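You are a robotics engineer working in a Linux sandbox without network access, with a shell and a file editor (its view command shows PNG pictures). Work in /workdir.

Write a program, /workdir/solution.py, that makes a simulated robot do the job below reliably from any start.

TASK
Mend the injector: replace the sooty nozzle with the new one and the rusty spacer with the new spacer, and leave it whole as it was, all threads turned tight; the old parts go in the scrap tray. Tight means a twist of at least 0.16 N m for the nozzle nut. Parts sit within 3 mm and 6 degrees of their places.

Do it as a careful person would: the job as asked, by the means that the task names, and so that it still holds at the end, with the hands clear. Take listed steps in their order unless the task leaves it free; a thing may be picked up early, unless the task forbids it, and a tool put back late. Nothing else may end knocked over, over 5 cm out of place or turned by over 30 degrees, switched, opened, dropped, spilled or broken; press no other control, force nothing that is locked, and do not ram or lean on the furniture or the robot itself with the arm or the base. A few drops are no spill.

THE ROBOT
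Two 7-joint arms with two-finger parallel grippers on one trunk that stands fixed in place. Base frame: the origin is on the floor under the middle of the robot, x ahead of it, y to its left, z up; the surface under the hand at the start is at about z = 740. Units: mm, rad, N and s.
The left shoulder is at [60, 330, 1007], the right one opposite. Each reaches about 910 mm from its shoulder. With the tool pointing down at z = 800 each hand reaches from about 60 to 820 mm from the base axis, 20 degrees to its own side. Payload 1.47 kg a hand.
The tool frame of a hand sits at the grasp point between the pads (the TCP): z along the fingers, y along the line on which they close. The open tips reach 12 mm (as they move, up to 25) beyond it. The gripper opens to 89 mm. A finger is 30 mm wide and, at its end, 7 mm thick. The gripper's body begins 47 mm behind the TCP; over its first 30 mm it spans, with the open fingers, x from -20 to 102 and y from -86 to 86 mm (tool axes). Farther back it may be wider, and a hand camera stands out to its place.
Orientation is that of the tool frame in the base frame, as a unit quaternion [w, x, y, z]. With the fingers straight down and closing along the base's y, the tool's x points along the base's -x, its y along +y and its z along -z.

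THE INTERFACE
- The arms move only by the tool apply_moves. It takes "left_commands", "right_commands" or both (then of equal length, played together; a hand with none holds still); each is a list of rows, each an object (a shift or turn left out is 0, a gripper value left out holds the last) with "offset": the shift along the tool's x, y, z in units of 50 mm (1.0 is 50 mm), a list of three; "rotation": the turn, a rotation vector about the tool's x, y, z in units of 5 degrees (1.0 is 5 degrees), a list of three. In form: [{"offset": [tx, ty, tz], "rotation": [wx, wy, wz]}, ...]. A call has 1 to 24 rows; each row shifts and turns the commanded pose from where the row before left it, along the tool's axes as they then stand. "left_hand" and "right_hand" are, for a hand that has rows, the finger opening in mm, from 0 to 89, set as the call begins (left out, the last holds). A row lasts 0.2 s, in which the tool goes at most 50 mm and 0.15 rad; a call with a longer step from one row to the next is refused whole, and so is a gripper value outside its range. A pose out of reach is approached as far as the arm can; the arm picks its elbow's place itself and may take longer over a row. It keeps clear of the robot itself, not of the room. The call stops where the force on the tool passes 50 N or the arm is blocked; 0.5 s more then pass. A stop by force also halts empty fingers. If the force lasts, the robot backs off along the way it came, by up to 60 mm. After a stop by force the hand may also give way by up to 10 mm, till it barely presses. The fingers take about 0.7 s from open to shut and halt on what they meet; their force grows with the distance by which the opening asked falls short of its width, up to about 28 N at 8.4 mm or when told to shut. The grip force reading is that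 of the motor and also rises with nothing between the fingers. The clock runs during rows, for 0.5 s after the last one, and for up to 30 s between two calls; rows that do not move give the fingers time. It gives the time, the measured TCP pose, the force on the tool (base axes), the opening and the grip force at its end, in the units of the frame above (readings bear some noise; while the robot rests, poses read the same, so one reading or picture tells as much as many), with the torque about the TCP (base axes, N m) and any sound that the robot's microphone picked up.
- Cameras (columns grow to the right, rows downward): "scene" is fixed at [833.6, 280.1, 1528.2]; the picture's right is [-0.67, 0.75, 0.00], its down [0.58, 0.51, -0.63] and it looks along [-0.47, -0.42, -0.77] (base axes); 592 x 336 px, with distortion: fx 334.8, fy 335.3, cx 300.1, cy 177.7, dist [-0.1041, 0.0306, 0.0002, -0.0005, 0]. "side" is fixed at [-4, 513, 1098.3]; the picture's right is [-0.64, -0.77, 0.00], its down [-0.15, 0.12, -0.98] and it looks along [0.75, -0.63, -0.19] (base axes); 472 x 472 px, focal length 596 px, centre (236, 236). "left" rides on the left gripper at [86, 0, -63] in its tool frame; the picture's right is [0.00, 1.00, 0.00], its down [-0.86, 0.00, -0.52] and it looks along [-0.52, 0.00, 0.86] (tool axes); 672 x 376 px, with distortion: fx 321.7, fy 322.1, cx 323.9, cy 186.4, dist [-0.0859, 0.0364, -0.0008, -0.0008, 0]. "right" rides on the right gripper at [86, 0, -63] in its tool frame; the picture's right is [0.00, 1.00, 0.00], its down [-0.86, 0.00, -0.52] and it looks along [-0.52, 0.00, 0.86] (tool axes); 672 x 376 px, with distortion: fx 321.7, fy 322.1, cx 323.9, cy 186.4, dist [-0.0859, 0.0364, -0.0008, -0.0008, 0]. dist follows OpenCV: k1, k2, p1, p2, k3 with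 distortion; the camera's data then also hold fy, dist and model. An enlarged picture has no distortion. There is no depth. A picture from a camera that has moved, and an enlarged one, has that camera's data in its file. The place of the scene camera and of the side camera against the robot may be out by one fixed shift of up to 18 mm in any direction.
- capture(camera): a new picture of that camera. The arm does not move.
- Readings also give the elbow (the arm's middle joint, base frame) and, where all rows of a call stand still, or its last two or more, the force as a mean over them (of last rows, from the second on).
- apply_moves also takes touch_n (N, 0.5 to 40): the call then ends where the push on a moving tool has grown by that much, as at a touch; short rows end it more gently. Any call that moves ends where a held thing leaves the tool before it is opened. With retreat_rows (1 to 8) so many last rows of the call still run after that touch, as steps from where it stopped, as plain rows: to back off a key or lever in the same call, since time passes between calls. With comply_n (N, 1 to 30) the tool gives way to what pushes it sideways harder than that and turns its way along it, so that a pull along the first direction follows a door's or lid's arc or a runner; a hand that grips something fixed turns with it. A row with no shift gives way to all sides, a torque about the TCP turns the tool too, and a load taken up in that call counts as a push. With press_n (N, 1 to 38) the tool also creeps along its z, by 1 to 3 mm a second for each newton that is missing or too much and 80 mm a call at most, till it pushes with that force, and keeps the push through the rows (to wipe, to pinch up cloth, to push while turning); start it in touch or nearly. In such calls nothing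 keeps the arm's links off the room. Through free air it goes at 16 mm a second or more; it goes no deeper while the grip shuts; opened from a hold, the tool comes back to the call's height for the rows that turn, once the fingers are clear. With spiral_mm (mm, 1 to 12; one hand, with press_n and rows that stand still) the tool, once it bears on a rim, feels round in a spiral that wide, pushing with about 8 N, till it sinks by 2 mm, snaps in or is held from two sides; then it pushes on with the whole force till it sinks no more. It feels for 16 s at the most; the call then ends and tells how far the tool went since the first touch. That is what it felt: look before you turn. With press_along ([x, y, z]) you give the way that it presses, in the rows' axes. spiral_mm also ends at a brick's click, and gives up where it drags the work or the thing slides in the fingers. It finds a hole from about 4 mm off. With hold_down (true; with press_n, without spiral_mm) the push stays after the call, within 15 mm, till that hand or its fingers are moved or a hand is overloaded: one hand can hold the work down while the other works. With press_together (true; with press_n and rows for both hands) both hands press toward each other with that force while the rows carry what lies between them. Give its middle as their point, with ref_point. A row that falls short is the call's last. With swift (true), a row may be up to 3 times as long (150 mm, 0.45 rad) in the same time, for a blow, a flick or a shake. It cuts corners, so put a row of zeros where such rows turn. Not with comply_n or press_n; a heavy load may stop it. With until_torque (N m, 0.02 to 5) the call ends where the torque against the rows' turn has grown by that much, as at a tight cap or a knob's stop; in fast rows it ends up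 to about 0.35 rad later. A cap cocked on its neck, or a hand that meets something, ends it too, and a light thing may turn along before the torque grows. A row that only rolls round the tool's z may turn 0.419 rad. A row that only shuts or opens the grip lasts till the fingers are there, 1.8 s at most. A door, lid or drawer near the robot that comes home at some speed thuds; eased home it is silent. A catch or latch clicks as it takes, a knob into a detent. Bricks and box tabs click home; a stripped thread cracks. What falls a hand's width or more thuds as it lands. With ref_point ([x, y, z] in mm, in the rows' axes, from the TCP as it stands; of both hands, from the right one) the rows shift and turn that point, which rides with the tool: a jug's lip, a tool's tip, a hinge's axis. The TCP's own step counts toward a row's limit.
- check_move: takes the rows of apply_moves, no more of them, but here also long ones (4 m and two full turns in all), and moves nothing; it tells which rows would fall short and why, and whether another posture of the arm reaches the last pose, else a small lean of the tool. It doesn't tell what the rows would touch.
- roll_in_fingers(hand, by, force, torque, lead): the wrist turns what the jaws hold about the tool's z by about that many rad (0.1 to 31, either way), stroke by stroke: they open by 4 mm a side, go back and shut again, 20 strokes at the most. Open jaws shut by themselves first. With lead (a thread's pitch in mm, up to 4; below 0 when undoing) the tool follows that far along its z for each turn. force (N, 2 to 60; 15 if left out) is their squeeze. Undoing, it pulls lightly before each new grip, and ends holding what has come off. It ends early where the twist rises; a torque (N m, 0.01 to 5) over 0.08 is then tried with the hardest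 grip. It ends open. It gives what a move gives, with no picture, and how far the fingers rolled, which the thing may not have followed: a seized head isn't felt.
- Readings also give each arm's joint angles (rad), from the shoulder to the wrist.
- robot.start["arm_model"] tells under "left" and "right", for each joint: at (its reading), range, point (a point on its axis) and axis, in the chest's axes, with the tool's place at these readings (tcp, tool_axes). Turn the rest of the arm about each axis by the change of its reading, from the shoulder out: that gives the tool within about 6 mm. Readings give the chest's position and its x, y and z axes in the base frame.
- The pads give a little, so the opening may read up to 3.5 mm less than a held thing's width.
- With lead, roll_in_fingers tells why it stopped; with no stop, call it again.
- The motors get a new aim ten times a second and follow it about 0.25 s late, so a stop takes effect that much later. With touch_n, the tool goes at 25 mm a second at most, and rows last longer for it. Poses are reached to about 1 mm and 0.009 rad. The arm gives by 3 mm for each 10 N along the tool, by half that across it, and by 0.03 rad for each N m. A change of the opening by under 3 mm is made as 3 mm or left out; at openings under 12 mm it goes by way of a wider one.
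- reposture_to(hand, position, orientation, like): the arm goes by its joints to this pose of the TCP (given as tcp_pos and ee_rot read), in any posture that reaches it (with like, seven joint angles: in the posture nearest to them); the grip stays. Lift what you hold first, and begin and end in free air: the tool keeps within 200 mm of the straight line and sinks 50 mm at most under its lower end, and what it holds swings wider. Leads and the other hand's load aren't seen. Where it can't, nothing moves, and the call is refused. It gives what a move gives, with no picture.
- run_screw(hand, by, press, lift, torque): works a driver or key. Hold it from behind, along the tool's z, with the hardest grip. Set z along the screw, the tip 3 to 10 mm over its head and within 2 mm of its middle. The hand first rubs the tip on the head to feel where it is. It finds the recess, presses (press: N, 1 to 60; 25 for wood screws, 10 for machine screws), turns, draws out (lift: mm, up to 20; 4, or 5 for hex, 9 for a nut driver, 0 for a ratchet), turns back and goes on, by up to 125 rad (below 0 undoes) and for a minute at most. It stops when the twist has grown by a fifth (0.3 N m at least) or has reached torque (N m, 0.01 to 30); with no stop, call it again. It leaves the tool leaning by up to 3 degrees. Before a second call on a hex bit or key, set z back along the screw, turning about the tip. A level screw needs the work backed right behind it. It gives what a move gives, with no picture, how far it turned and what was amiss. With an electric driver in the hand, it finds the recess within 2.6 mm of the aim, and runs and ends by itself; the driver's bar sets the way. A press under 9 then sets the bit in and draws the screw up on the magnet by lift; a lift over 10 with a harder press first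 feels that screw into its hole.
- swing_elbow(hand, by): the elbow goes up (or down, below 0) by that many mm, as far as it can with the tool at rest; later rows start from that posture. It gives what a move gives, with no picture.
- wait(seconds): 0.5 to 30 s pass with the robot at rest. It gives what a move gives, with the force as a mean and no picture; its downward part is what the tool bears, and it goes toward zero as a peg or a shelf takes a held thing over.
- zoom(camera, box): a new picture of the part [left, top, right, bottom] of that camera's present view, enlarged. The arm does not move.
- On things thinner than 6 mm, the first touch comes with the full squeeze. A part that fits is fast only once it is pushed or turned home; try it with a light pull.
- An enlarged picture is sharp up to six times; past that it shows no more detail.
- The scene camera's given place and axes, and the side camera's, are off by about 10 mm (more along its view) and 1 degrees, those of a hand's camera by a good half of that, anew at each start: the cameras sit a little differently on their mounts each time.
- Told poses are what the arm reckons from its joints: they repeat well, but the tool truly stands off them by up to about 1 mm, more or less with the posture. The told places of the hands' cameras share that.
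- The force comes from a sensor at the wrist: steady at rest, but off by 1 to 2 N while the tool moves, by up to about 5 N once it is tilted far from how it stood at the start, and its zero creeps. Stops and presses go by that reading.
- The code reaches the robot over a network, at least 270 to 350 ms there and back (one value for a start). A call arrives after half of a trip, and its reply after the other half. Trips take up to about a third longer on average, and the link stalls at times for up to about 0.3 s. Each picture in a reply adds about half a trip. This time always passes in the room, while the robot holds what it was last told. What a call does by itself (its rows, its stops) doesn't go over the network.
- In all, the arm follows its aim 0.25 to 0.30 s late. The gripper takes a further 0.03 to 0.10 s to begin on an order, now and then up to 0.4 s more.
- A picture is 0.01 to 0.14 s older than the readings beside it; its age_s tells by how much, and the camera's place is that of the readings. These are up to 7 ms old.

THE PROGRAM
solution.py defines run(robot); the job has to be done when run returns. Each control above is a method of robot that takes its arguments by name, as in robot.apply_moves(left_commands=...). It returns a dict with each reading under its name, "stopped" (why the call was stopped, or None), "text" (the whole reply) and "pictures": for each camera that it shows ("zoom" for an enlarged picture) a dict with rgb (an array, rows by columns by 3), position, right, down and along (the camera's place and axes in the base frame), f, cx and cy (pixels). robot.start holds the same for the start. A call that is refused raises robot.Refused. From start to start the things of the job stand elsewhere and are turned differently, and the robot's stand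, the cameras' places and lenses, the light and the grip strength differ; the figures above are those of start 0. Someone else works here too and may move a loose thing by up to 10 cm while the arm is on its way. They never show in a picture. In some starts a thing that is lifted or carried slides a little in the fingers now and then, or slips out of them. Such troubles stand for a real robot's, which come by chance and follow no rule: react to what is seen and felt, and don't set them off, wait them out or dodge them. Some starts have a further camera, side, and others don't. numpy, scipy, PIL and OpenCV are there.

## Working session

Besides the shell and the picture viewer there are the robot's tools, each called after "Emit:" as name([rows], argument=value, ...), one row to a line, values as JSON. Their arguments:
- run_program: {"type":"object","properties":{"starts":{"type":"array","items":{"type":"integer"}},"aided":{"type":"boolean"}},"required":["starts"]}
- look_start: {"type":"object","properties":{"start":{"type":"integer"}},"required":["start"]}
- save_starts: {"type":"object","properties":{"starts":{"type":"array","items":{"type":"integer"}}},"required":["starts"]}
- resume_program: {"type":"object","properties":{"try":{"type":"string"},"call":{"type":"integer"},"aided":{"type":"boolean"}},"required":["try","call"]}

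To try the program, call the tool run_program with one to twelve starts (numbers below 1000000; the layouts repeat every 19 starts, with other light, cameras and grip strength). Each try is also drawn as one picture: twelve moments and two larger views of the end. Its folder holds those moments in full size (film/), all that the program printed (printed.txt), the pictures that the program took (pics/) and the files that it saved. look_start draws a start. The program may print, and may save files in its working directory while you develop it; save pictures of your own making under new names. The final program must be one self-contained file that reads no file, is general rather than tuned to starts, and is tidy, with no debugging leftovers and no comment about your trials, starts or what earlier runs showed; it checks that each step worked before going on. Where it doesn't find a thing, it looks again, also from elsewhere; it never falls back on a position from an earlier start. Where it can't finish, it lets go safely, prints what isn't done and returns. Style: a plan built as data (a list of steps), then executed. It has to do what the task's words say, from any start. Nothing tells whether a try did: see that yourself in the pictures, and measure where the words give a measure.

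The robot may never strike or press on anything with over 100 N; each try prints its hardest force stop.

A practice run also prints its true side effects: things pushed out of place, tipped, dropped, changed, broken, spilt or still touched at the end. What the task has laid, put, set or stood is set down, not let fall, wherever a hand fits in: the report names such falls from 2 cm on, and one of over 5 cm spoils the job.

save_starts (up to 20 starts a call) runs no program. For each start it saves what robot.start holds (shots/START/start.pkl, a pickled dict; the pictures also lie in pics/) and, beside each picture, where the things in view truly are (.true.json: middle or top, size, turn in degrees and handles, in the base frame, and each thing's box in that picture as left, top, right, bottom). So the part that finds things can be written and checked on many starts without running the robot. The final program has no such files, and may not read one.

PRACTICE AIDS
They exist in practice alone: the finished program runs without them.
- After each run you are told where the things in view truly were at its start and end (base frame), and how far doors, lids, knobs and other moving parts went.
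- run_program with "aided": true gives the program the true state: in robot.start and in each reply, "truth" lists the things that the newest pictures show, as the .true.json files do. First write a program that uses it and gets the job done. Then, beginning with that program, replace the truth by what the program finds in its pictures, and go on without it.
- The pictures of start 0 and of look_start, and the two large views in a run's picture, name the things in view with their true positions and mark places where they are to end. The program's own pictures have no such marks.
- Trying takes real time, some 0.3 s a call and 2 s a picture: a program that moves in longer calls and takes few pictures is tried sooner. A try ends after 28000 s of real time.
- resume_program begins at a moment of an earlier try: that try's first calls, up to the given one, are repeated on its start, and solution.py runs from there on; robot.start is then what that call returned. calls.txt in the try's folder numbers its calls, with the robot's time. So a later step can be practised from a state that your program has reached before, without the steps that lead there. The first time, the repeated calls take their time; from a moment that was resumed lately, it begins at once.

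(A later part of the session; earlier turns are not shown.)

```bash
cd /workdir && sed -n 420,820p dev/core.py
```

```text
    The tool's attitude is given by a twist (0: the camera faces away from the arm's shoulder)
    and a lean about the line on which the fingers close (above 0: the camera rises).
    """
    TWIST_RANGE = 2.65

    def __init__(self, robot, side):
        self.robot, self.side = robot, side
        self.model = {key: np.array(value) for key, value in robot.start['arm_model'][side].items()}
        self.chest = np.array(robot.start['chest position'])
        self.shoulder = self.chest + self.model['point'][0]
        self.sign = 1 if side == 'right' else -1
        self.read(robot.start)
        self.aim, self.lean = (self.position, self.rotation), 0
        self.lens = robot.start['pictures'][side]
        self.lens_place = (self.lens['position'] - self.position) @ self.rotation
        self.lens_axes = np.array([self.lens[key] for key in ('right', 'down', 'along')]) @ self.rotation
        self.mount, self.wood = np.zeros(6), None
        self.origin = TABLE * Z     # where the injector's axis meets the table, as this arm reckons
        self.load, self.load_pose = None, None

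    def read(self, reply):
        self.position = np.array(reply[self.side + '_tcp_pos'], float)
        self.rotation = Rotation.from_quat(np.roll(reply[self.side + '_ee_rot'], -1)).as_matrix()
        self.opening = reply[self.side + '_opening']
        self.joints = np.array(reply[self.side + '_joint angles'])

    def call(self, control, **arguments):
        """Run a control and tell why it stopped, if it did. A lost load is trouble."""
        try:
            reply = getattr(self.robot, control)(**arguments)
        except self.robot.Refused as refusal:
            raise Trouble(f'{control} was refused: {refusal}') from None
        self.read(reply)
        if self.load:
            self.load.pose = self.carried()
            if self.opening < self.load.width - 5 or 'left the tool' in (reply['stopped'] or ''):
                self.aim = self.position, self.rotation
                lost, self.load = self.load, None
                raise Trouble(f'the {lost.name} slipped out of the fingers')
        return reply['stopped']

    def take(self, part):
        self.load = part
        self.load_pose = Pose((part.pose.foot - self.position) @ self.rotation, part.pose.axis @ self.rotation)

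    def carried(self):
        return Pose(self.position + self.rotation @ self.load_pose.foot, self.rotation @ self.load_pose.axis)

    def bearing(self, point):
        return np.arctan2(point[1] - self.shoulder[1], point[0] - self.shoulder[0])

    def attitude(self, point, twist=0, lean=0):
        return rot(Z * (self.bearing(point) - twist)) @ np.diag([1, -1, -1]) @ rot(Y * lean)

    def twist_facing(self, point, direction):
        """The twist that turns the camera's side of the hand to this direction."""
        return wrap(self.bearing(point) - np.arctan2(direction[1], direction[0]))

    def links(self, joints):
        """The joints' points and axes, and the tool's place and attitude."""
        turn, shift, points, axes = np.eye(3), self.chest, [], []
        steps = rot(self.model['axis'] * (joints - self.model['at'])[:, None])
        for point, axis, step in zip(self.model['point'], self.model['axis'], steps):
            points.append(turn @ point + shift)
            axes.append(turn @ axis)
            turn, shift = turn @ step, shift + turn @ (point - step @ point)
        return np.array(points), np.array(axes), turn @ self.model['tcp'] + shift, turn @ self.model['tool_axes'].T

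    def posture(self, point, twist=0, lean=0):
        """Joint angles for this pose, or None. The right elbow is kept in, away from the wall."""
        bearing, rotation = self.bearing(point), self.attitude(point, twist, lean)
        sideways = heading(bearing + np.pi / 2)
        bounds = [(sideways, 40), (Y, 30)] if self.side == 'right' else [(sideways, 0)]
        joints = np.array([self.sign * bearing, 0, 0, 1.9, 0, 1.2, self.sign * twist])
        for _ in range(40):
            points, axes, tcp, reached = self.links(joints)
            lack, way = max(((least - way @ (points[3] - self.shoulder), way) for way, least in bounds),
                            key=lambda pair: pair[0])
            error = np.r_[point - tcp, 300 * Rotation.from_matrix(rotation @ reached.T).as_rotvec(), lack]
            if np.abs(error).max() < 0.2:
                low, high = self.model['range'].T
                return joints if (low + 0.08 < joints).all() and (joints < high - 0.08).all() else None
            effect = np.vstack([np.cross(axes, tcp - points).T, 300 * axes.T,
                                np.cross(axes, points[3] - points) @ way * (np.arange(7) < 3)])
            step = np.linalg.solve(effect.T @ effect + 25 * np.eye(7), effect.T @ error)
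            joints = joints + step * min(1, 0.4 / np.abs(step).max())
        return None

    def swing_to(self, point, twist, lean):
        """Go by the joints to a pose nearby. False if it is out of reach."""
        joints, rotation = self.posture(point, twist, lean), self.attitude(point, twist, lean)
        if joints is None:
            return False
        self.lean = lean
        stopped = self.call('reposture_to', hand=self.side, position=point.tolist(), like=joints.tolist(),
                            orientation=np.roll(Rotation.from_matrix(rotation).as_quat(), 1).tolist())
        self.aim = (self.position, self.rotation) if stopped else (point, rotation)
        if stopped:
            raise Trouble(stopped)
        return True

    def travel(self, point, twist=0, lean=0):
        """Rise clear and go to a pose at travelling height or more. Low down, only lean on the spot."""
        self.rise()
        ceiling = self.origin[2] + OVERHEAD
        if self.lean and self.position[2] < ceiling:
            self.swing_to(self.position, self.twist_facing(self.position, self.rotation[:, 0]), 0)
        start = np.r_[self.position, self.sign * self.joints[6], self.lean]
        end = np.r_[point, twist, lean * (point[2] >= ceiling)]
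        stages = list(np.linspace(start, end, int(np.linalg.norm(point - self.position) / 160) + 2)[1:])
        if end[4] != lean:
            stages.append(np.r_[point, twist, lean])
        if self.posture(point, twist, lean) is None:
            raise Trouble(f'the {self.side} hand cannot reach {point.round()}')
        for stage in stages:
            self.swing_to(stage[:3], *stage[3:])

    def glide(self, shifts, turn=np.zeros(3), **options):
        """Move by these shifts, one to a row, turning evenly. Tells why it stopped, if it did."""
        step = turn @ self.aim[1] / len(shifts)
        for first in range(0, len(shifts), 24):
            (position, rotation), rows = self.aim, []
            for shift in shifts[first:first + 24]:
                rows.append({'offset': (shift @ rotation / 50).tolist(), 'rotation': (np.degrees(step) / 5).tolist()})
                position, rotation = position + shift, rotation @ rot(step)
            stopped = self.call('apply_moves', **{self.side + '_commands': rows}, **options)
            astray = stopped or options.get('press_n') or np.linalg.norm(position - self.position) > 3
            self.aim = (self.position, self.rotation) if astray else (position, rotation)
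            if stopped:
                return stopped
        return None

    def go_level(self, z, step, **options):
        """Go straight up or down to the level z, in rows of about that length."""
        way = z - self.aim[0][2]
        count = int(abs(way) / step) + 1
        return self.glide([Z * way / count] * count, **options)

    def rise(self):
        safe = self.origin[2] + TRAVEL
        if self.position[2] < safe - 20:
            stopped = self.go_level(self.position[2] + 20, 5) or self.go_level(safe, 20)
            if stopped:
                raise Trouble(stopped)

    def feel_down(self, z, slack):
        """Go down gently till something is touched near the level z. False if nothing is."""
        if self.aim[0][2] > z + slack and self.go_level(z + slack, 5, touch_n=4):
            return True
        return bool(self.go_level(z - 6, 1.5, touch_n=3))

    def set_fingers(self, opening):
        self.load = None
        self.glide([np.zeros(3)], **{self.side + '_hand': opening})

    def zoom(self, box):
        try:
            reply = self.robot.zoom(camera=self.side, box=[float(edge) for edge in box])
        except self.robot.Refused as refusal:
            raise Trouble(f'zoom was refused: {refusal}') from None
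        return View(reply['pictures']['zoom'], self.mount, self.wood)

    def look_wide(self):
        view = self.zoom([0, 0, *self.lens['rgb'].shape[1::-1]])
        if self.wood is None:
            self.wood = view.wood = np.median(view.tones[40:230, 100:-100].reshape(-1, 3), 0)
        return view

    def look_at(self, point, radius):
        """An enlarged picture of what lies within that radius of the point."""
        seen = self.lens_axes @ ((point - self.position) @ self.rotation - self.lens_place)
        flat = seen[:2] / seen[2]
        k1, k2 = self.lens['dist'][:2]
        middle = flat * (1 + k1 * (flat @ flat) + k2 * (flat @ flat) ** 2) * self.lens['f']
        middle += [self.lens['cx'], self.lens['cy']]
        size = np.array(self.lens['rgb'].shape[1::-1])
        half = np.minimum(size * max(self.lens['f'] * radius / seen[2], 30) / size[1], size / 2)
        middle = np.clip(middle, half, size - half)
        return self.zoom([*(middle - half), *(middle + half)])

    def look_down(self, eye):
        """A wide picture from straight above, with the camera at eye; None if that is out of reach."""
        point = eye - np.diag([1, -1, -1]) @ rot(Y * CAMERA_PITCH) @ self.lens_place
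        twist = self.twist_facing(point, X)
        if self.posture(point, twist, CAMERA_PITCH) is None:
            return None
        self.travel(point, twist, CAMERA_PITCH)
        return self.look_wide()

    def room(self, columns, point, twist, lean, opening):
        """The least gap between the hand at this pose and these columns; below 0 they would meet."""
        half = opening / 2
        finger = [(x, half + y, z, r) for x, y, z, r in
                  [(-9, 3, 20, 6), (0, 3, 20, 6), (9, 3, 20, 6), (-7, 7, 5, 9), (7, 7, 5, 9),
                   (0, 12, -18, 17), (0, 20, -50, 24)]]
        body = [(0, 22, -80, 38), (0, 0, -125, 46), (-45, 0, -125, 30), (0, 0, -185, 50), (0, 0, -245, 60),
                (-70, 0, -245, 60 * (lean > 0)), (88, 0, -66, 24), (55, 0, -85, 24)]
        balls = np.array(finger + body, float)
        balls = np.vstack([balls, balls * [1, -1, 1, 1]])
        centres = point + balls[:, :3] @ self.attitude(point, twist, lean).T
        columns = columns[apart(columns, point) < 200 + 200 * abs(lean)]
        over = np.maximum(centres[:, None, 2] - columns[:, 2], 0)
        return (np.hypot(apart(centres[:, None], columns), over) - balls[:, 3:]).min(initial=100)

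    def reaches(self, point, twist, lean):
        """Whether the hand can come down on this pose from travelling height."""
        over = level(point, self.origin[2] + TRAVEL)
        poses = {(0, lean), (1, lean), (1, 0)}
        return abs(twist) < self.TWIST_RANGE and all(
            self.posture(over if high else point, twist, angle) is not None for high, angle in poses)


# ------------------------------------------------------------------------------ the job

class Job:
    def __init__(self, robot):
        self.right, self.left = Arm(robot, 'right'), Arm(robot, 'left')
        self.parked = set()
        self.chart, self.tray = None, None
        spacer = Part('new spacer', SPACER, 'steel', 95)
        nozzle = Part('new nozzle', NOZZLE, 'steel', 107, beneath=spacer)
        self.nut = Part('nut', NUT, 'brass', 83 + THREAD_DEPTH, beneath=nozzle)
        old = [Part('rusty spacer', SPACER, 'dark', 95), Part('sooty nozzle', NOZZLE, 'dark', 107)]
        self.parts = {part.name: part for part in [spacer, nozzle, self.nut, *old]}

    # -------------------------------------------------------------------------- sharing the space

    def park(self, arm):
        if arm in self.parked:
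            return
        if arm is self.left:
            twist = np.clip(arm.sign * arm.joints[6], -2.4, 2.4)
            arm.travel(level(arm.shoulder + [240, 30, 0], TABLE + 390), twist)
        else:
            arm.travel(np.array([440, arm.origin[1] - 270, TABLE + 390]))
        self.parked.add(arm)

    def use(self, arm):
        self.park(self.left if arm is self.right else self.right)
        self.parked.discard(arm)
        return arm

    def arm_for(self, point):
        far = apart(point, self.right.shoulder) > 650 and point[1] > 0
        return self.use(self.left if far else self.right)

    def obstacles(self, spared):
        """Columns (x, y, top) for all that stands on the table, but for the spared part."""
        origin = self.right.origin
        circle = np.array([heading(angle) for angle in np.arange(24) * np.pi / 12])
        columns = [self.chart.tall, self.chart.low]
        columns += [origin + radius * circle + top * Z for radius, top in ((48, 78), (18, 162))]
        if self.tray:
            side = np.linspace(-0.5, 0.5, 26)
            rim = np.vstack([np.c_[side, 0 * side + end][:, ::way] for end in (-0.5, 0.5) for way in (1, -1)])
            for size in (TRAY_SIZE, TRAY_SIZE - 10):
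                columns.append(self.tray.middle + rim * size @ self.tray.axes + Z * (TRAY_RIM - TRAY_FLOOR))
        for part in self.parts.values():
            if part is not spared and part.pose:
                for radius, height in part.shape.corners:
                    lift = radius * np.sin(tilt(part.pose.axis))
                    columns.append(part.pose.foot + height * part.pose.axis + radius * circle[::2] + lift * Z)
        return np.vstack(columns)

    # -------------------------------------------------------------------------- finding things

    def find_injector(self):
        arm = self.use(self.right)
        arm.set_fingers(0)
        arm.travel(arm.position)
        for x, y in ((430, -80), (560, -80), (430, 120), (560, -250)):
            view = arm.look_down(np.array([x, y, TABLE + 470]))
            plates = view.patches(view.colours['plate'] | view.colours['brass'], TABLE + 30, 35, 220) if view else []
            for plate in sorted(plates, key=lambda point: abs(point[1] - y)):
                guess = Pose(level(plate, TABLE + 83), Z)
                close = arm.look_at(CROWN.middle(guess), 75)
                fit = refine(close, CROWN, slide(close, CROWN, [guess], 45)[0], [X, Y, Z])
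                shot('injector', close, CROWN, fit)  #dev
                if fit.score > GOOD_FIT and colour_of(close, NUT, fit) == 'brass':
                    self.right.origin = self.left.origin = level(fit.foot, TABLE)
                    return
        raise Trouble('the injector was not found')

    def calibrate(self, side):
        """Find the camera's mount and the injector's axis from all round, and its level by touch."""
        arm = self.use(getattr(self, side))
        arm.set_fingers(60)
        if arm.wood is None:
            arm.look_down(arm.origin + [30, 0, 400])
        views, seen = [], []
        for twist, height in ((-2.5, 285), (-2.5, 210), (-0.85, 210), (0.85, 210), (2.5, 210), (2.5, 285)):
            if arm.posture(arm.origin + height * Z, twist) is None:
                continue
            arm.travel(arm.origin + height * Z, twist)
            guess = Pose(arm.origin + 83 * Z, Z)
            view = arm.look_at(CROWN.middle(guess) + 6 * Z, 52)
            fit = refine(view, CROWN, slide(view, CROWN, [guess], 28)[0], [X, Y, Z], (), (3, 2, 2, 1.2, 0.8, 0.6, 0.6))
            shot('calib', view, CROWN, fit)  #dev
            if fit.score > GOOD_FIT:
                views.append(view)
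                seen.append(view.axes @ (CROWN.middle(fit) - view.eye))
        if len(views) < 4:
            raise Trouble(f'the {side} camera did not see the nut well enough')
        self.solve_mount(arm, views, seen)
        arm.travel(arm.origin + TRAVEL * Z)
        arm.set_fingers(22)
        nut_top = 83 + NUT.height + FINGERTIP
        if not arm.feel_down(arm.origin[2] + nut_top - 4, 16):
            raise Trouble('the top of the nut was not felt')
        table = arm.position[2] - nut_top
        arm.rise()
        if abs(table - arm.origin[2]) > 15:
            raise Trouble('the fingers met something over the nut')
        arm.origin = level(arm.origin, table)
        self.solve_mount(arm, views, seen)
        for part in self.parts.values():
            if part.colour != 'steel':
                part.pose = Pose(arm.origin + Z * (83 if part is self.nut else part.seat), Z)

    @staticmethod
    def solve_mount(arm, views, seen):
        def errors(unknowns):
            middle = level(unknowns[6:], arm.origin[2] + 83 + CROWN.height / 2)
            rows = [unknowns[:3] / 5, unknowns[3:6] / 0.008]
            for view, was in zip(views, seen):
                view.remount(unknowns[:6])
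                now = view.axes @ (middle - view.eye)
                rows += [(was[:2] - now[:2] * was[2] / now[2]) / 0.2, was[2:] - now[2:]]
            return np.concatenate(rows)

        solution = least_squares(errors, np.r_[arm.mount, arm.origin[:2]], loss='soft_l1')
        note('   mount', solution.x[:3], np.degrees(solution.x[3:6]), solution.x[6:], arm.origin[2], 'rms %.2f' % np.sqrt(np.mean(solution.fun[6:] ** 2)))  #dev
        if np.median(np.abs(solution.fun)) > 2:
            raise Trouble(f'the views of the {arm.side} camera do not agree')
        arm.mount, arm.origin = solution.x[:6], level(solution.x[6:], arm.origin[2])

    def identify(self, arm, part, point, reach):
        """Look closely near this point of the bench. If the part is there, note its pose."""
        floor = arm.origin[2] + TRAY_FLOOR * self.in_tray(point)
        view = arm.look_at(level(point, floor + 18), reach + 38)
        rivals = {other.shape for other in self.parts.values() if other.colour == part.colour}
        fits = {shape: fit_resting(view, shape, level(point, floor), reach) for shape in rivals}
        fit = fits[part.shape]
        shot('%s %s' % (part.name, ['%.2f' % f.score for f in fits.values()]), view, part.shape, fit)  #dev
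        mistaken = any(other.score > fit.score and apart(other.foot, fit.foot) < 22 for other in fits.values())
        if fit.score < GOOD_FIT or mistaken or colour_of(view, part.shape, fit) != part.colour:
            return False
        upturned = part.shape is SPACER and fit.axis[2] < -0.1
        part.pose = Pose(fit.foot + fit.axis * SPACER.height, -fit.axis) if upturned else Pose(fit.foot, fit.axis)
        if self.chart:
            self.chart.forget(part.shape.middle(part.pose), part.shape.height / 2 + 12)
        return True

    def survey(self, *names):
        """Look the table over from above: chart it, and find the tray and the named parts."""
        arm = self.use(self.right)
        if not arm.load:
            arm.rise()
            arm.set_fingers(0)
        missing, views, tray = [self.parts[name] for name in names], [], None
        for x, y in ((45, -150), (45, 150), (130, 0), (-30, 0), (20, 300), (110, -260)):
            view = arm.look_down(arm.origin + [x, y, 400])
            if view is None:
                continue
            views.append(view)
            tray = tray or fit_tray(view, arm.origin[2])[0]
            self.tray = tray or self.tray
            missing = [part for part in missing if not self.pick_out(arm, view, part)]
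            if len(views) > 1 and tray and not missing:
                break
        self.chart = Chart(views, arm.origin)
        self.chart.forget(arm.origin, 40)
        if self.tray:
            self.chart.low = self.chart.low[~self.in_tray(self.chart.low, -20)]
        for part in self.parts.values():
            if part.pose:
                self.chart.forget(part.shape.middle(part.pose), part.shape.height / 2 + 12)
        if missing or not self.tray:
            raise Trouble(f"the {missing[0].name if missing else 'scrap tray'} was not found")

    def pick_out(self, arm, view, part):
        mask = view.colours[part.colour].astype(np.uint8)
        if part.colour == 'brass':
            mask = cv2.morphologyEx(mask | view.colours['paper'], cv2.MORPH_OPEN, disc(13))
        points = view.patches(mask, arm.origin[2] + 15, 7, 80)
        points = [point for point in points if 45 < apart(point, arm.origin) < 460]
        last = part.pose.foot if part.pose else arm.origin
        return any(self.identify(arm, part, point, 22) for point in sorted(points, key=lambda p: apart(p, last)))

    def in_tray(self, points, margin=5):
        if not self.tray:
            return False
        return (np.abs((points - self.tray.middle) @ self.tray.axes.T) < TRAY_SIZE / 2 - margin).all(-1)

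    def on_injector(self, part):
        return apart(part.shape.middle(part.pose), self.right.origin) < 14

    def see_on_injector(self, arm, part, twists=(0, 1.8)):
        """Look for the part on the injector, in its place or caught higher up, and note its pose."""
        for twist in twists:
```

```bash
cd /workdir && sed -n 820,1213p dev/core.py; cat dev/devtools.py; cat dev/build.py
```

```text
        for twist in twists:
            arm.travel(arm.origin + TRAVEL * Z, twist)
            guess = Pose(arm.origin + (part.seat + 8) * Z, Z)
            view = arm.look_at(part.shape.middle(guess), part.shape.height / 2 + 26)
            rough = [slide(view, part.shape, [guess], 16, arm.rotation[:, 0])[0], Pose(guess.foot - 8 * Z, Z)]
            fit = best(refine(view, part.shape, pose, [X, Y, Z], [X, Y]) for pose in rough)
            shot('on injector: ' + part.name, view, part.shape, fit)  #dev
            possible = fit.foot[2] - arm.origin[2] > part.seat - 2.5 - THREAD_DEPTH * (part is self.nut)
            if fit.score > GOOD_FIT and possible and colour_of(view, part.shape, fit) == part.colour:
                part.pose = Pose(fit.foot, fit.axis)
                return True
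        return False

    def seated(self, arm, part):
        error = part.pose.foot - arm.origin - part.seat * Z
        note('   seat error of', part.name, error, 'tilt %.1f' % np.degrees(tilt(part.pose.axis)))  #dev
        return np.hypot(*error[:2]) < 2.2 and error[2] < 2.2 and tilt(part.pose.axis) < 0.07

    def look_over(self, part):
        """Hover where the part was last and look for it there. Gives the arm that saw it, or None."""
        point = part.shape.middle(part.pose)
        arm = self.arm_for(point)
        arm.rise()
        arm.set_fingers(60)
        if apart(point, arm.origin) < 40 and self.see_on_injector(arm, part):
            return arm
        over = level(point, arm.origin[2] + TRAVEL)
        away = np.clip(arm.twist_facing(over, over - arm.origin), -2.4, 2.4) * (apart(over, arm.origin) < 130)
        if arm.posture(over, away) is None:
            return None
        arm.travel(over, away)
        return arm if self.identify(arm, part, point, 35) else None

    def locate(self, part):
        """Find the part, where it was last or anywhere else. Gives the arm that hovers over it."""
        arm = self.look_over(part)
        if not arm:
            try:
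                self.survey(part.name)
            except Trouble:
                self.look_round_injector(part)
            arm = self.look_over(part)
        if not arm:
            raise Trouble(f'the {part.name} was not found')
        return arm

    def look_round_injector(self, part):
        """Look on the injector and at its foot, which hides a part from above."""
        arm = self.use(self.right)
        arm.set_fingers(60)
        if self.see_on_injector(arm, part):
            return
        for twist in (0, 1.25, 2.5, -1.25, -2.5):
            point = arm.origin + 45 * heading(arm.bearing(arm.origin) - twist)
            arm.travel(point + TRAVEL * Z, twist)
            if self.identify(arm, part, point, 42):
                return
        raise Trouble(f'the {part.name} was not found')

    def look_at_tray(self, arm):
        """Hover over the tray and find it anew. Gives the picture."""
        point = self.tray.middle
        for twist in (0, 0, 1.2, -1.2):
            arm.travel(level(point, arm.origin[2] + TRAVEL + 15) + 20 * heading(arm.bearing(point) - twist), twist)
            view = arm.look_wide()
            tray, middle = fit_tray(view, arm.origin[2])
            if tray:
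                self.tray = tray
                return view
            point = point if middle is None else middle
        self.survey()
        raise Trouble('the scrap tray was not where it had been')

    def look_in_hand(self, arm):
        """Measure how the load really lies in the fingers."""
        part, (across, closing, along) = arm.load, arm.rotation.T
        view = arm.look_at(part.shape.middle(part.pose), part.shape.height / 2 + 24)
        turns = [rot(closing * angle) for angle in np.arange(-8, 9) * 0.1]
        guesses = [Pose(part.handle - turn @ part.pose.axis * part.shape.hold, turn @ part.pose.axis) for turn in turns]
        facing = unit(part.handle - view.eye)
        rough = [part.pose] + slide(view, part.shape, guesses, 12, facing)[:3]
        reaches = (3, 2, 2, 1.2, 0.8, 0.6, 0.6)
        fit = best(refine(view, part.shape, pose, [across, closing, along], [closing], reaches) for pose in rough)
        shot('in hand', view, part.shape, fit)  #dev
        note('   in hand: moved', (fit.foot - part.pose.foot) @ arm.rotation, 'axis', fit.axis @ arm.rotation, 'score %.2f' % fit.score)  #dev
        if fit.score > GOOD_FIT:
            part.pose = Pose(fit.foot, fit.axis)
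            arm.take(part)
        return fit.score > GOOD_FIT

    # -------------------------------------------------------------------------- handling

    @staticmethod
    def grip_point(arm, part, twist, lean):
        """The TCP's place for a grip as deep as the surface under the part allows."""
        along = arm.attitude(part.handle, twist, lean)[:, 2]
        floor = part.shape.lowest(part.pose) + 2 + 13.5 * abs(np.sin(lean))
        depth = np.clip((part.handle[2] - floor) / np.cos(lean), 0, 9.5)
        return part.handle + (depth - FINGERTIP) * along

    def plan_grip(self, arm, part, leans, turning=False):
        """The twist and lean with the most room, and that room. Turning needs the top toward the camera."""
        if self.on_injector(part) and tilt(part.pose.axis) < 0.15:
            return 0, 0, 100
        if np.sin(tilt(part.pose.axis)) < 0.15:
            twists = np.linspace(-2.6, 2.6, 27)
        else:
            twists = [arm.twist_facing(part.handle, way * part.pose.axis) for way in ((1,) if turning else (1, -1))]
        columns, options = self.obstacles(part), []
        for twist in twists:
            for lean in leans:
                point = self.grip_point(arm, part, twist, lean)
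                room = arm.room(columns, point, twist, lean, part.width + FINGER_GAP)
                options.append((min(room, 20) - 0.5 * abs(twist) - 20 * abs(lean - leans[0]), twist, lean, room, point))
        for _, twist, lean, room, point in sorted(options, key=lambda option: -option[0]):
            if arm.reaches(point, twist, lean):
                note('   grip', part.name, point, 'twist %.2f lean %.2f room %.0f' % (twist, lean, room))  #dev
                return twist, lean, room
        return 0, 0, -np.inf

    def pick_up(self, arm, part, twist, lean, look=True):
        """Grip a part that has just been seen, after a last look from close by, and lift it."""
        point = self.grip_point(arm, part, twist, lean)
        arm.travel(level(point, arm.origin[2] + TRAVEL), twist, lean)
        arm.set_fingers(part.width + FINGER_GAP)
        if look and not self.on_injector(part):
            if arm.go_level(point[2] + part.shape.height * abs(part.pose.axis[2]) + 30, 5, touch_n=5):
                raise Trouble(f'the hand met something over the {part.name}')
            before = part.pose
            found = self.identify(arm, part, part.shape.middle(before), 12)
            turned = np.linalg.norm(np.cross(part.pose.axis, before.axis)) > 0.2
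            if not found or turned or apart(part.shape.middle(part.pose), part.shape.middle(before)) > 8:
                raise Trouble(f'the {part.name} has moved')
            point = self.grip_point(arm, part, twist, lean)
            arm.glide([level(point - arm.position, 0)])
        if arm.go_level(point[2] + 8, 5, touch_n=4) or arm.go_level(point[2], 2, touch_n=3):
            if arm.position[2] > point[2] + 5:
                raise Trouble(f'the fingers met something on the way to the {part.name}')
            arm.go_level(arm.position[2] + 1.5, 2)
        arm.set_fingers(0)
        if abs(arm.opening - part.width + 1) > 3:
            arm.set_fingers(part.width + FINGER_GAP)
            raise Trouble(f'the fingers did not close on the {part.name}')
        arm.take(part)
        arm.rise()

    def set_down(self, arm, spot, twist, lean):
        """Put the load on the surface at spot, by touch, and let go."""
        part, rotation = arm.load, arm.attitude(spot, twist, lean)
        hanging = Pose(rotation @ arm.load_pose.foot, rotation @ arm.load_pose.axis)
        fingers = FINGERTIP * np.cos(lean) + 13.5 * abs(np.sin(lean))
        point = spot - level(part.shape.middle(hanging), min(part.shape.lowest(hanging), -fingers))
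        arm.travel(level(point, arm.origin[2] + TRAVEL), arm.twist_facing(point, rotation[:, 0]), lean)
        touched = arm.feel_down(point[2], 14)
        note('   set down', part.name, 'expected', point, 'got', arm.position, touched)  #dev
        if not touched or arm.position[2] > point[2] + 18:
            raise Trouble(f'the {part.name} did not come to rest where it should')
        arm.set_fingers(part.width + FINGER_GAP)
        arm.rise()

    def plan_spot(self, arm, part, lean):
        """A bare spot nearby, and a twist, with room for the hand at this lean."""
        columns, options = self.obstacles(part), []
        for spot in self.chart.bare_spots(50):
            gap = apart(columns, spot).min()
            if gap > 50 and 340 < apart(spot, self.right.shoulder) < 620:
                cost = apart(spot, arm.position) / 60 + apart(spot, arm.origin) / 60 - min(gap, 80) / 10
                for twist in (-2.3, -1.6, -0.8, 0.8, 1.6, 2.3) + (0,) * (lean >= 0):
                    point = spot + 15 * Z - 18 * arm.attitude(spot, twist, lean)[:, 2]
                    room = arm.room(columns, point, twist, lean, part.width + FINGER_GAP)
                    options.append((cost + 0.5 * abs(twist) - min(room, 25), spot, point, twist))
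        for _, spot, point, twist in sorted(options, key=lambda option: option[0])[:150]:
            if arm.reaches(point, twist, lean):
                note('   spot', spot, twist, lean)  #dev
                return spot, twist
        raise Trouble('there is no free spot on the table')

    def stand_load(self, arm):
        """Set the load down on a bare spot, turned as far toward upright as the hand can lean."""
        self.look_in_hand(arm)
        across, _, along = arm.load_pose.axis
        lean = np.arctan2(across, -along)
        lean = np.clip(lean if lean > -2 else np.pi, *LEAN_RANGE) * (abs(lean) > 0.05)
        self.set_down(arm, *self.plan_spot(arm, arm.load, lean), lean)

    def pick_up_anyhow(self, arm, part):
        twist, lean, room = self.plan_grip(arm, part, (0, 0.25, -0.25, 0.5, -0.5))
        if room < -6:
            raise Trouble(f'there is no room to grip the {part.name}')
        self.pick_up(arm, part, twist, lean)

    def turn_up(self, arm, part):
        """Turn a fallen part up by a quarter, or first lay it where there is room for that."""
        twist, lean, room = self.plan_grip(arm, part, LEAN_RANGE[:1], turning=True)
        if room > 5 and not self.in_tray(part.handle):
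            self.pick_up(arm, part, twist, lean)
            self.stand_load(arm)
        else:
            self.pick_up_anyhow(arm, part)
            lean = arm.lean
            spot, twist = self.plan_spot(arm, part, LEAN_RANGE[0])
            self.set_down(arm, spot, twist if arm.load_pose.axis[0] > 0 else wrap(twist + np.pi), lean)

    def fetch(self, part):
        """Get the part upright into an upright hand. Gives that arm, or None if the part is in place."""
        for _ in range(8):
            arm = self.locate(part)
            if self.on_injector(part) and self.seated(arm, part):
                return None
            if tilt(part.pose.axis) > 0.6:
                self.turn_up(arm, part)
                continue
            self.pick_up_anyhow(arm, part)
            if not arm.lean:
                return arm
            self.stand_load(arm)
        raise Trouble(f'the {part.name} would not stand upright')

    def holder(self, part):
        return next((arm for arm in (self.right, self.left) if arm.load is part), None)

    def lower_onto_injector(self, arm, part):
        """Line the load up with the injector's axis and slide it down to its seat."""
        guide = part.beneath.seat + NOZZLE.height if part is self.nut else PIN_TOP
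        arm.travel(arm.origin + TRAVEL * Z)
        for gap in (14, 7, 7, 7):
            arm.go_level(arm.aim[0][2] + arm.origin[2] + guide + gap - part.pose.foot[2], 5, touch_n=5)
            if not self.look_in_hand(arm) or tilt(part.pose.axis) > 0.14:
                self.stand_load(arm)
                raise Trouble(f'the {part.name} lay askew in the fingers')
            turn = np.cross(part.pose.axis, Z) * (tilt(part.pose.axis) > 0.025)
            shift = level(arm.origin - arm.position - rot(turn) @ (part.pose.foot - arm.position), 0)
            note('   align', shift, np.degrees(turn))  #dev
            if gap < 10 and np.linalg.norm(shift) < 0.5 and not turn.any():
                break
            arm.glide([shift / 2] * 2 + [0 * Z], turn)
        seat = arm.position[2] + arm.origin[2] + part.seat - part.pose.foot[2]
        arm.feel_down(seat, 45)
        note('   lowered to', arm.position, 'over seat %.1f' % (arm.position[2] - seat))  #dev
        if arm.position[2] > seat + 2.5:
            arm.glide([0 * Z] * 4, press_n=8, spiral_mm=3)
            note('   spiral to', arm.position, 'over seat %.1f' % (arm.position[2] - seat))  #dev
        if arm.position[2] > seat + 4:
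            raise Trouble(f'the {part.name} would not go down to its seat')
        arm.set_fingers(part.width + FINGER_GAP)

    def roll_nut(self, direction, **options):
        """Take the nut and turn it till the roll tells of a stop; that reason is given."""
        arm = self.right
        point = level(arm.origin, self.nut.handle[2] + FINGERTIP - 10)
        arm.travel(arm.origin + TRAVEL * Z)
        arm.set_fingers(self.nut.width + FINGER_GAP)
        if arm.go_level(point[2], 5, touch_n=4):
            raise Trouble('the fingers met something on the way to the nut')
        for _ in range(5):
            stopped = arm.call('roll_in_fingers', hand=arm.side, by=31 * direction, lead=PITCH * direction,
                               force=25, **options)
            arm.aim = arm.position, arm.rotation
            if stopped:
                return stopped
        raise Trouble('the nut turns without end')

    # -------------------------------------------------------------------------- the steps

    def take_nut_off(self):
        nut = self.nut
        if not self.holder(nut):
            arm = self.locate(nut)
            if not self.on_injector(nut):
                return
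            stopped = self.roll_nut(-1, torque=1.0)
            if 'come off' not in stopped:
                raise Trouble(f'the nut did not come off: {stopped}')
            nut.pose = Pose(arm.origin + nut.seat * Z, Z)
            arm.take(nut)
            if arm.go_level(arm.position[2] + 20, 3, touch_n=10):
                arm.set_fingers(nut.width + FINGER_GAP)
                raise Trouble('the nut still holds on its thread')
            arm.rise()
        self.stand_load(self.holder(nut))
        self.locate(nut)

    def scrap(self, name):
        part = self.parts[name]
        if not self.holder(part):
            arm = self.locate(part)
            if self.in_tray(part.shape.middle(part.pose)):
                return
            self.pick_up_anyhow(arm, part)
        arm = self.holder(part)
        if arm is self.left:
            self.stand_load(arm)
            raise Trouble(f'the {name} had to be brought nearer first')
        lean = arm.lean
        self.look_at_tray(arm)
        columns, options = self.obstacles(part), []
        for along in (-32, 32, 0):
            spot = self.tray.middle + along * self.tray.axes[0]
            for way in (1, -1):
                twist = arm.twist_facing(spot, way * self.tray.axes[0])
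                room = arm.room(columns, spot + 28 * Z, twist, lean, part.width + FINGER_GAP)
                if arm.reaches(spot + 28 * Z, twist, lean):
                    options.append((min(room, apart(columns, spot).min() - 20, 15) - abs(twist), spot, twist))
        if not options:
            raise Trouble('the scrap tray is out of reach')
        self.set_down(arm, *max(options, key=lambda option: option[0])[1:], lean)
        self.locate(part)
        if not self.in_tray(part.shape.middle(part.pose)):
            raise Trouble(f'the {name} is not in the scrap tray')

    def fit(self, name):
        part = self.parts[name]
        arm = self.holder(part) or self.fetch(part)
        if arm:
            self.lower_onto_injector(arm, part)
            arm.rise()
            arm.set_fingers(60)
            if not self.see_on_injector(arm, part) or not self.seated(arm, part):
                raise Trouble(f'the {name} is not in its place')

    def tighten_nut(self):
        arm, nut = self.use(self.right), self.nut
        stopped = self.roll_nut(1, torque=TORQUE)
        arm.set_fingers(60)
        if 'torque' not in stopped:
            raise Trouble(f'the nut did not come tight: {stopped}')
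        if not self.see_on_injector(arm, nut):
            raise Trouble('the nut was not seen on the injector')
        note('   nut height', nut.pose.foot - arm.origin)  #dev
        if nut.pose.foot[2] - arm.origin[2] > nut.seat - THREAD_DEPTH + 1.5:
            raise Trouble('the nut came tight too high up')

    def check_tray(self):
        self.look_at_tray(self.use(self.right))
        for name in ('sooty nozzle', 'rusty spacer'):
            self.scrap(name)

    def stand_clear(self):
        for arm in (self.right, self.left):
            if arm.load:
                self.stand_load(arm)
        self.park(self.right)
        self.park(self.left)

    def recover(self):
        """After trouble: let things come to rest and take the working hand up, out of their way."""
        for arm in (self.right, self.left):
            if arm not in self.parked:
                arm.call('wait', seconds=2)
                arm.rise()


# What each step brings about, the method of Job that does it, and that method's arguments.
PLAN = [
    ('the injector found', Job.find_injector, ()),
    ('the left camera calibrated', Job.calibrate, ('left',)),
    ('the right camera calibrated', Job.calibrate, ('right',)),
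    ('the tray and the new parts found', Job.survey, ('new spacer', 'new nozzle')),
    ('the nut taken off', Job.take_nut_off, ()),
    ('the sooty nozzle scrapped', Job.scrap, ('sooty nozzle',)),
    ('the rusty spacer scrapped', Job.scrap, ('rusty spacer',)),
    ('the new spacer fitted', Job.fit, ('new spacer',)),
    ('the new nozzle fitted', Job.fit, ('new nozzle',)),
    ('the nut put on', Job.fit, ('nut',)),
    ('the nut tightened', Job.tighten_nut, ()),
    ('the scrap tray checked', Job.check_tray, ()),
]


def attempt(job, method, arguments, tries=TRIES):
    """Run one step till it works. False if it never does."""
    for number in range(tries):
        try:
            if number:
                job.recover()
            method(job, *arguments)
            return True
        except Trouble as trouble:
            print(f'{method.__name__}: {trouble}')
    return False


def run(robot):
    robot = Logged(robot)  #dev
    job = Job(robot)
    for index, (aim, method, arguments) in enumerate(PLAN):
        note('STEP', aim)  #dev
        if not attempt(job, method, arguments):
            print('Not done:', '; '.join(step[0] for step in PLAN[index:]))
            break
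    else:
        print('The injector is mended and the old parts are in the scrap tray.')
    attempt(job, Job.stand_clear, (), 3)
    robot.finish()  #dev
import os, pickle, time, traceback
np.set_printoptions(precision=2,suppress=True,linewidth=200)
class DEV: lines=[]; n=0; shots=0; t=0; robot=None; truth={}; meta=[]; echo=0
def note(*a,level=1):
    s=' '.join(str(x) for x in a); DEV.lines.append('[%d %.0fs] %s'%(DEV.n,DEV.t,s))
    with open('dev.txt','a') as f: f.write(DEV.lines[-1]+'\n')
    if level<=DEV.echo: print(DEV.lines[-1])
def shot(tag,view,shape=None,fit=None):
    DEV.shots+=1
    if shape is None: im=view
    else:
        P=shape.middle(fit); out=360; u,v=view.project(P); w=(shape.height/2+26)*view.scale(P); k=out/2/w
        M=np.array([[k,0,out/2-u*k],[0,k,out/2-v*k]])
        im=cv2.warpAffine((255*(view.picture['rgb']/255.)**0.7).astype(np.uint8),M,(out,out),flags=cv2.INTER_LINEAR)
        for a,b in view.outline(shape,fit)[1]*k+M[:,2]: cv2.circle(im,(int(np.clip(a,-999,999)*8),int(np.clip(b,-999,999)*8)),6,(0,255,0),-1,cv2.LINE_AA,3)
        cv2.putText(im,'%d %s'%(DEV.n,tag),(3,14),0,0.42,(255,255,0),1); cv2.putText(im,'%.2f'%fit.score,(3,34),0,0.6,(0,255,255),2)
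        tr=[t for n,t in DEV.truth.items() if n in tag or ('nut' in tag and n=='nozzle nut')]
        note('    fit',tag,'%.2f'%fit.score,P,fit.axis,('TRUE %s %s'%(tr[0]['centre'],tr[0]['tilt'])) if tr else '',level=2)
        DEV.meta.append(dict(n=DEV.n,tag=tag,eye=view.eye,axes=view.axes,wood=view.wood,fit=tuple(fit)))
    cv2.imwrite('shot_%03d.jpg'%DEV.shots,np.ascontiguousarray(im[:,:,::-1]))
class Logged:
    def __init__(s,robot): s.robot=robot; s.start=robot.start; s.Refused=robot.Refused; DEV.robot=s
    def __getattr__(s,name):
        def f(**kw):
            r=getattr(s.robot,name)(**kw); DEV.n+=1; DEV.t=r.get('time',DEV.t)
            for t in r.get('truth',[]):
                if 'centre' in t: DEV.truth[t['name']]=t
            if name!='zoom':
                h=kw.get('hand') or ('left' if 'left_commands' in kw else 'right')
                extra=[l[:260] for l in r['text'].split('\n') if not l.startswith(('left_','right_','time','chest','right joints','left joints','stops so far','hardest press'))]
                k={a:b for a,b in kw.items() if not a.endswith('commands') and a not in('like','orientation','hand','position')}
                note('        ',h[0],name[:5],k,r[h+'_tcp_pos'],'F',r[h+'_contact_force'],'o',r[h+'_opening'],'elb',r[h+'_elbow'][1],extra,level=3)
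                if any('leant' in e or 'blocked' in e for e in extra): print('!!!',DEV.lines[-1])
            return r
        return f
    def finish(s): pickle.dump(DEV.meta,open('meta.pkl','wb'))
import sys,re
src=open('/workdir/dev/core.py').read()
mode=sys.argv[1] if len(sys.argv)>1 else 'dev'
if mode=='final':
    out='\n'.join(l for l in src.split('\n') if not l.rstrip().endswith('#dev'))
else:
    out=src.replace('from devtools import note, shot, Logged  #dev',open('/workdir/dev/devtools.py').read())
    for f in sys.argv[2:]: out+='\n'+open(f).read()
open('/workdir/solution.py','w').write(out)
compile(out,'solution.py','exec'); print(mode,len(out.split('\n')),'lines')
```

Emit:
run_program(starts=[0], aided=true)

```text
start 0: the program crashed; ended at 445 s after 134 calls; force stops 0; side effects: in nut is still touched; picture: runs/010_start0/film.png
truly, at the start (base frame, mm): new spacer middle [579.0, -68.0, 746.0], turned 162.0 degrees; new nozzle middle [449.0, 122.0, 767.0], turned -9.0 degrees; nozzle nut middle [475.0, -30.0, 849.0], turned -90.0 degrees; sooty nozzle middle [475.0, -30.0, 874.0], turned -90.0 degrees; scrap tray top [505.0, -250.0, 744.0], turned -90.0 degrees; scrap tray middle [505.0, -250.0, 755.0], turned -90.0 degrees
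truly, at the end (base frame, mm): new spacer middle [579.0, -68.0, 746.0], turned 162.0 degrees; new nozzle middle [449.0, 122.0, 767.0], turned -9.0 degrees; nozzle nut middle [474.0, -31.0, 938.0], turned -151.0 degrees; sooty nozzle middle [475.0, -30.0, 874.0], turned -90.0 degrees; rusty spacer middle [475.0, -30.0, 841.0], turned -90.0 degrees; scrap tray top [505.0, -250.0, 744.0], turned -90.0 degrees; scrap tray middle [505.0, -250.0, 755.0], turned -90.0 degrees; leaflet middle [768.0, 33.0, 873.0], turned -75.0 degrees; exhaust rocker middle [399.0, 396.0, 747.0], turned 2.0 degrees; exhaust rocker middle [401.0, 325.0, 747.0], turned -6.0 degrees; spacer spring middle [380.0, 465.0, 750.0], turned -90.0 degrees; shaft pedestal middle [511.0, 331.0, 749.0], turned -96.0 degrees; end collar middle [380.0, 540.0, 744.0], turned -90.0 degrees; exhaust rocker middle [514.0, 416.0, 747.0], turned 7.0 degrees; shaft nut middle [600.0, 340.0, 747.0], turned 90.0 degrees
Traceback (most recent call last):
  File "solution.py", line 1243, in run
    if not attempt(job, method, arguments):
           ~~~~~~~^^^^^^^^^^^^^^^^^^^^^^^^
  File "solution.py", line 1231, in attempt
    method(job, *arguments)
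    ~~~~~~^^^^^^^^^^^^^^^^^
  File "solution.py", line 1135, in take_nut_off
    self.stand_load(self.holder(nut))
    ~~~~~~~~~~~~~~~^^^^^^^^^^^^^^^^^^
  File "solution.py", line 1039, in stand_load
    self.set_down(arm, *self.plan_spot(arm, arm.load, lean), lean)
                        ~~~~~~~~~~~~~~^^^^^^^^^^^^^^^^^^^^^
  File "solution.py", line 1023, in plan_spot
    for twist in (-2.3, -1.6, -0.8, 0.8, 1.6, 2.3) + (0,) * (lean >= 0):
                                                     ~~~~~^~~~~~~~~~~~~
TypeError: can't multiply sequence by non-int of type 'numpy.bool'
```

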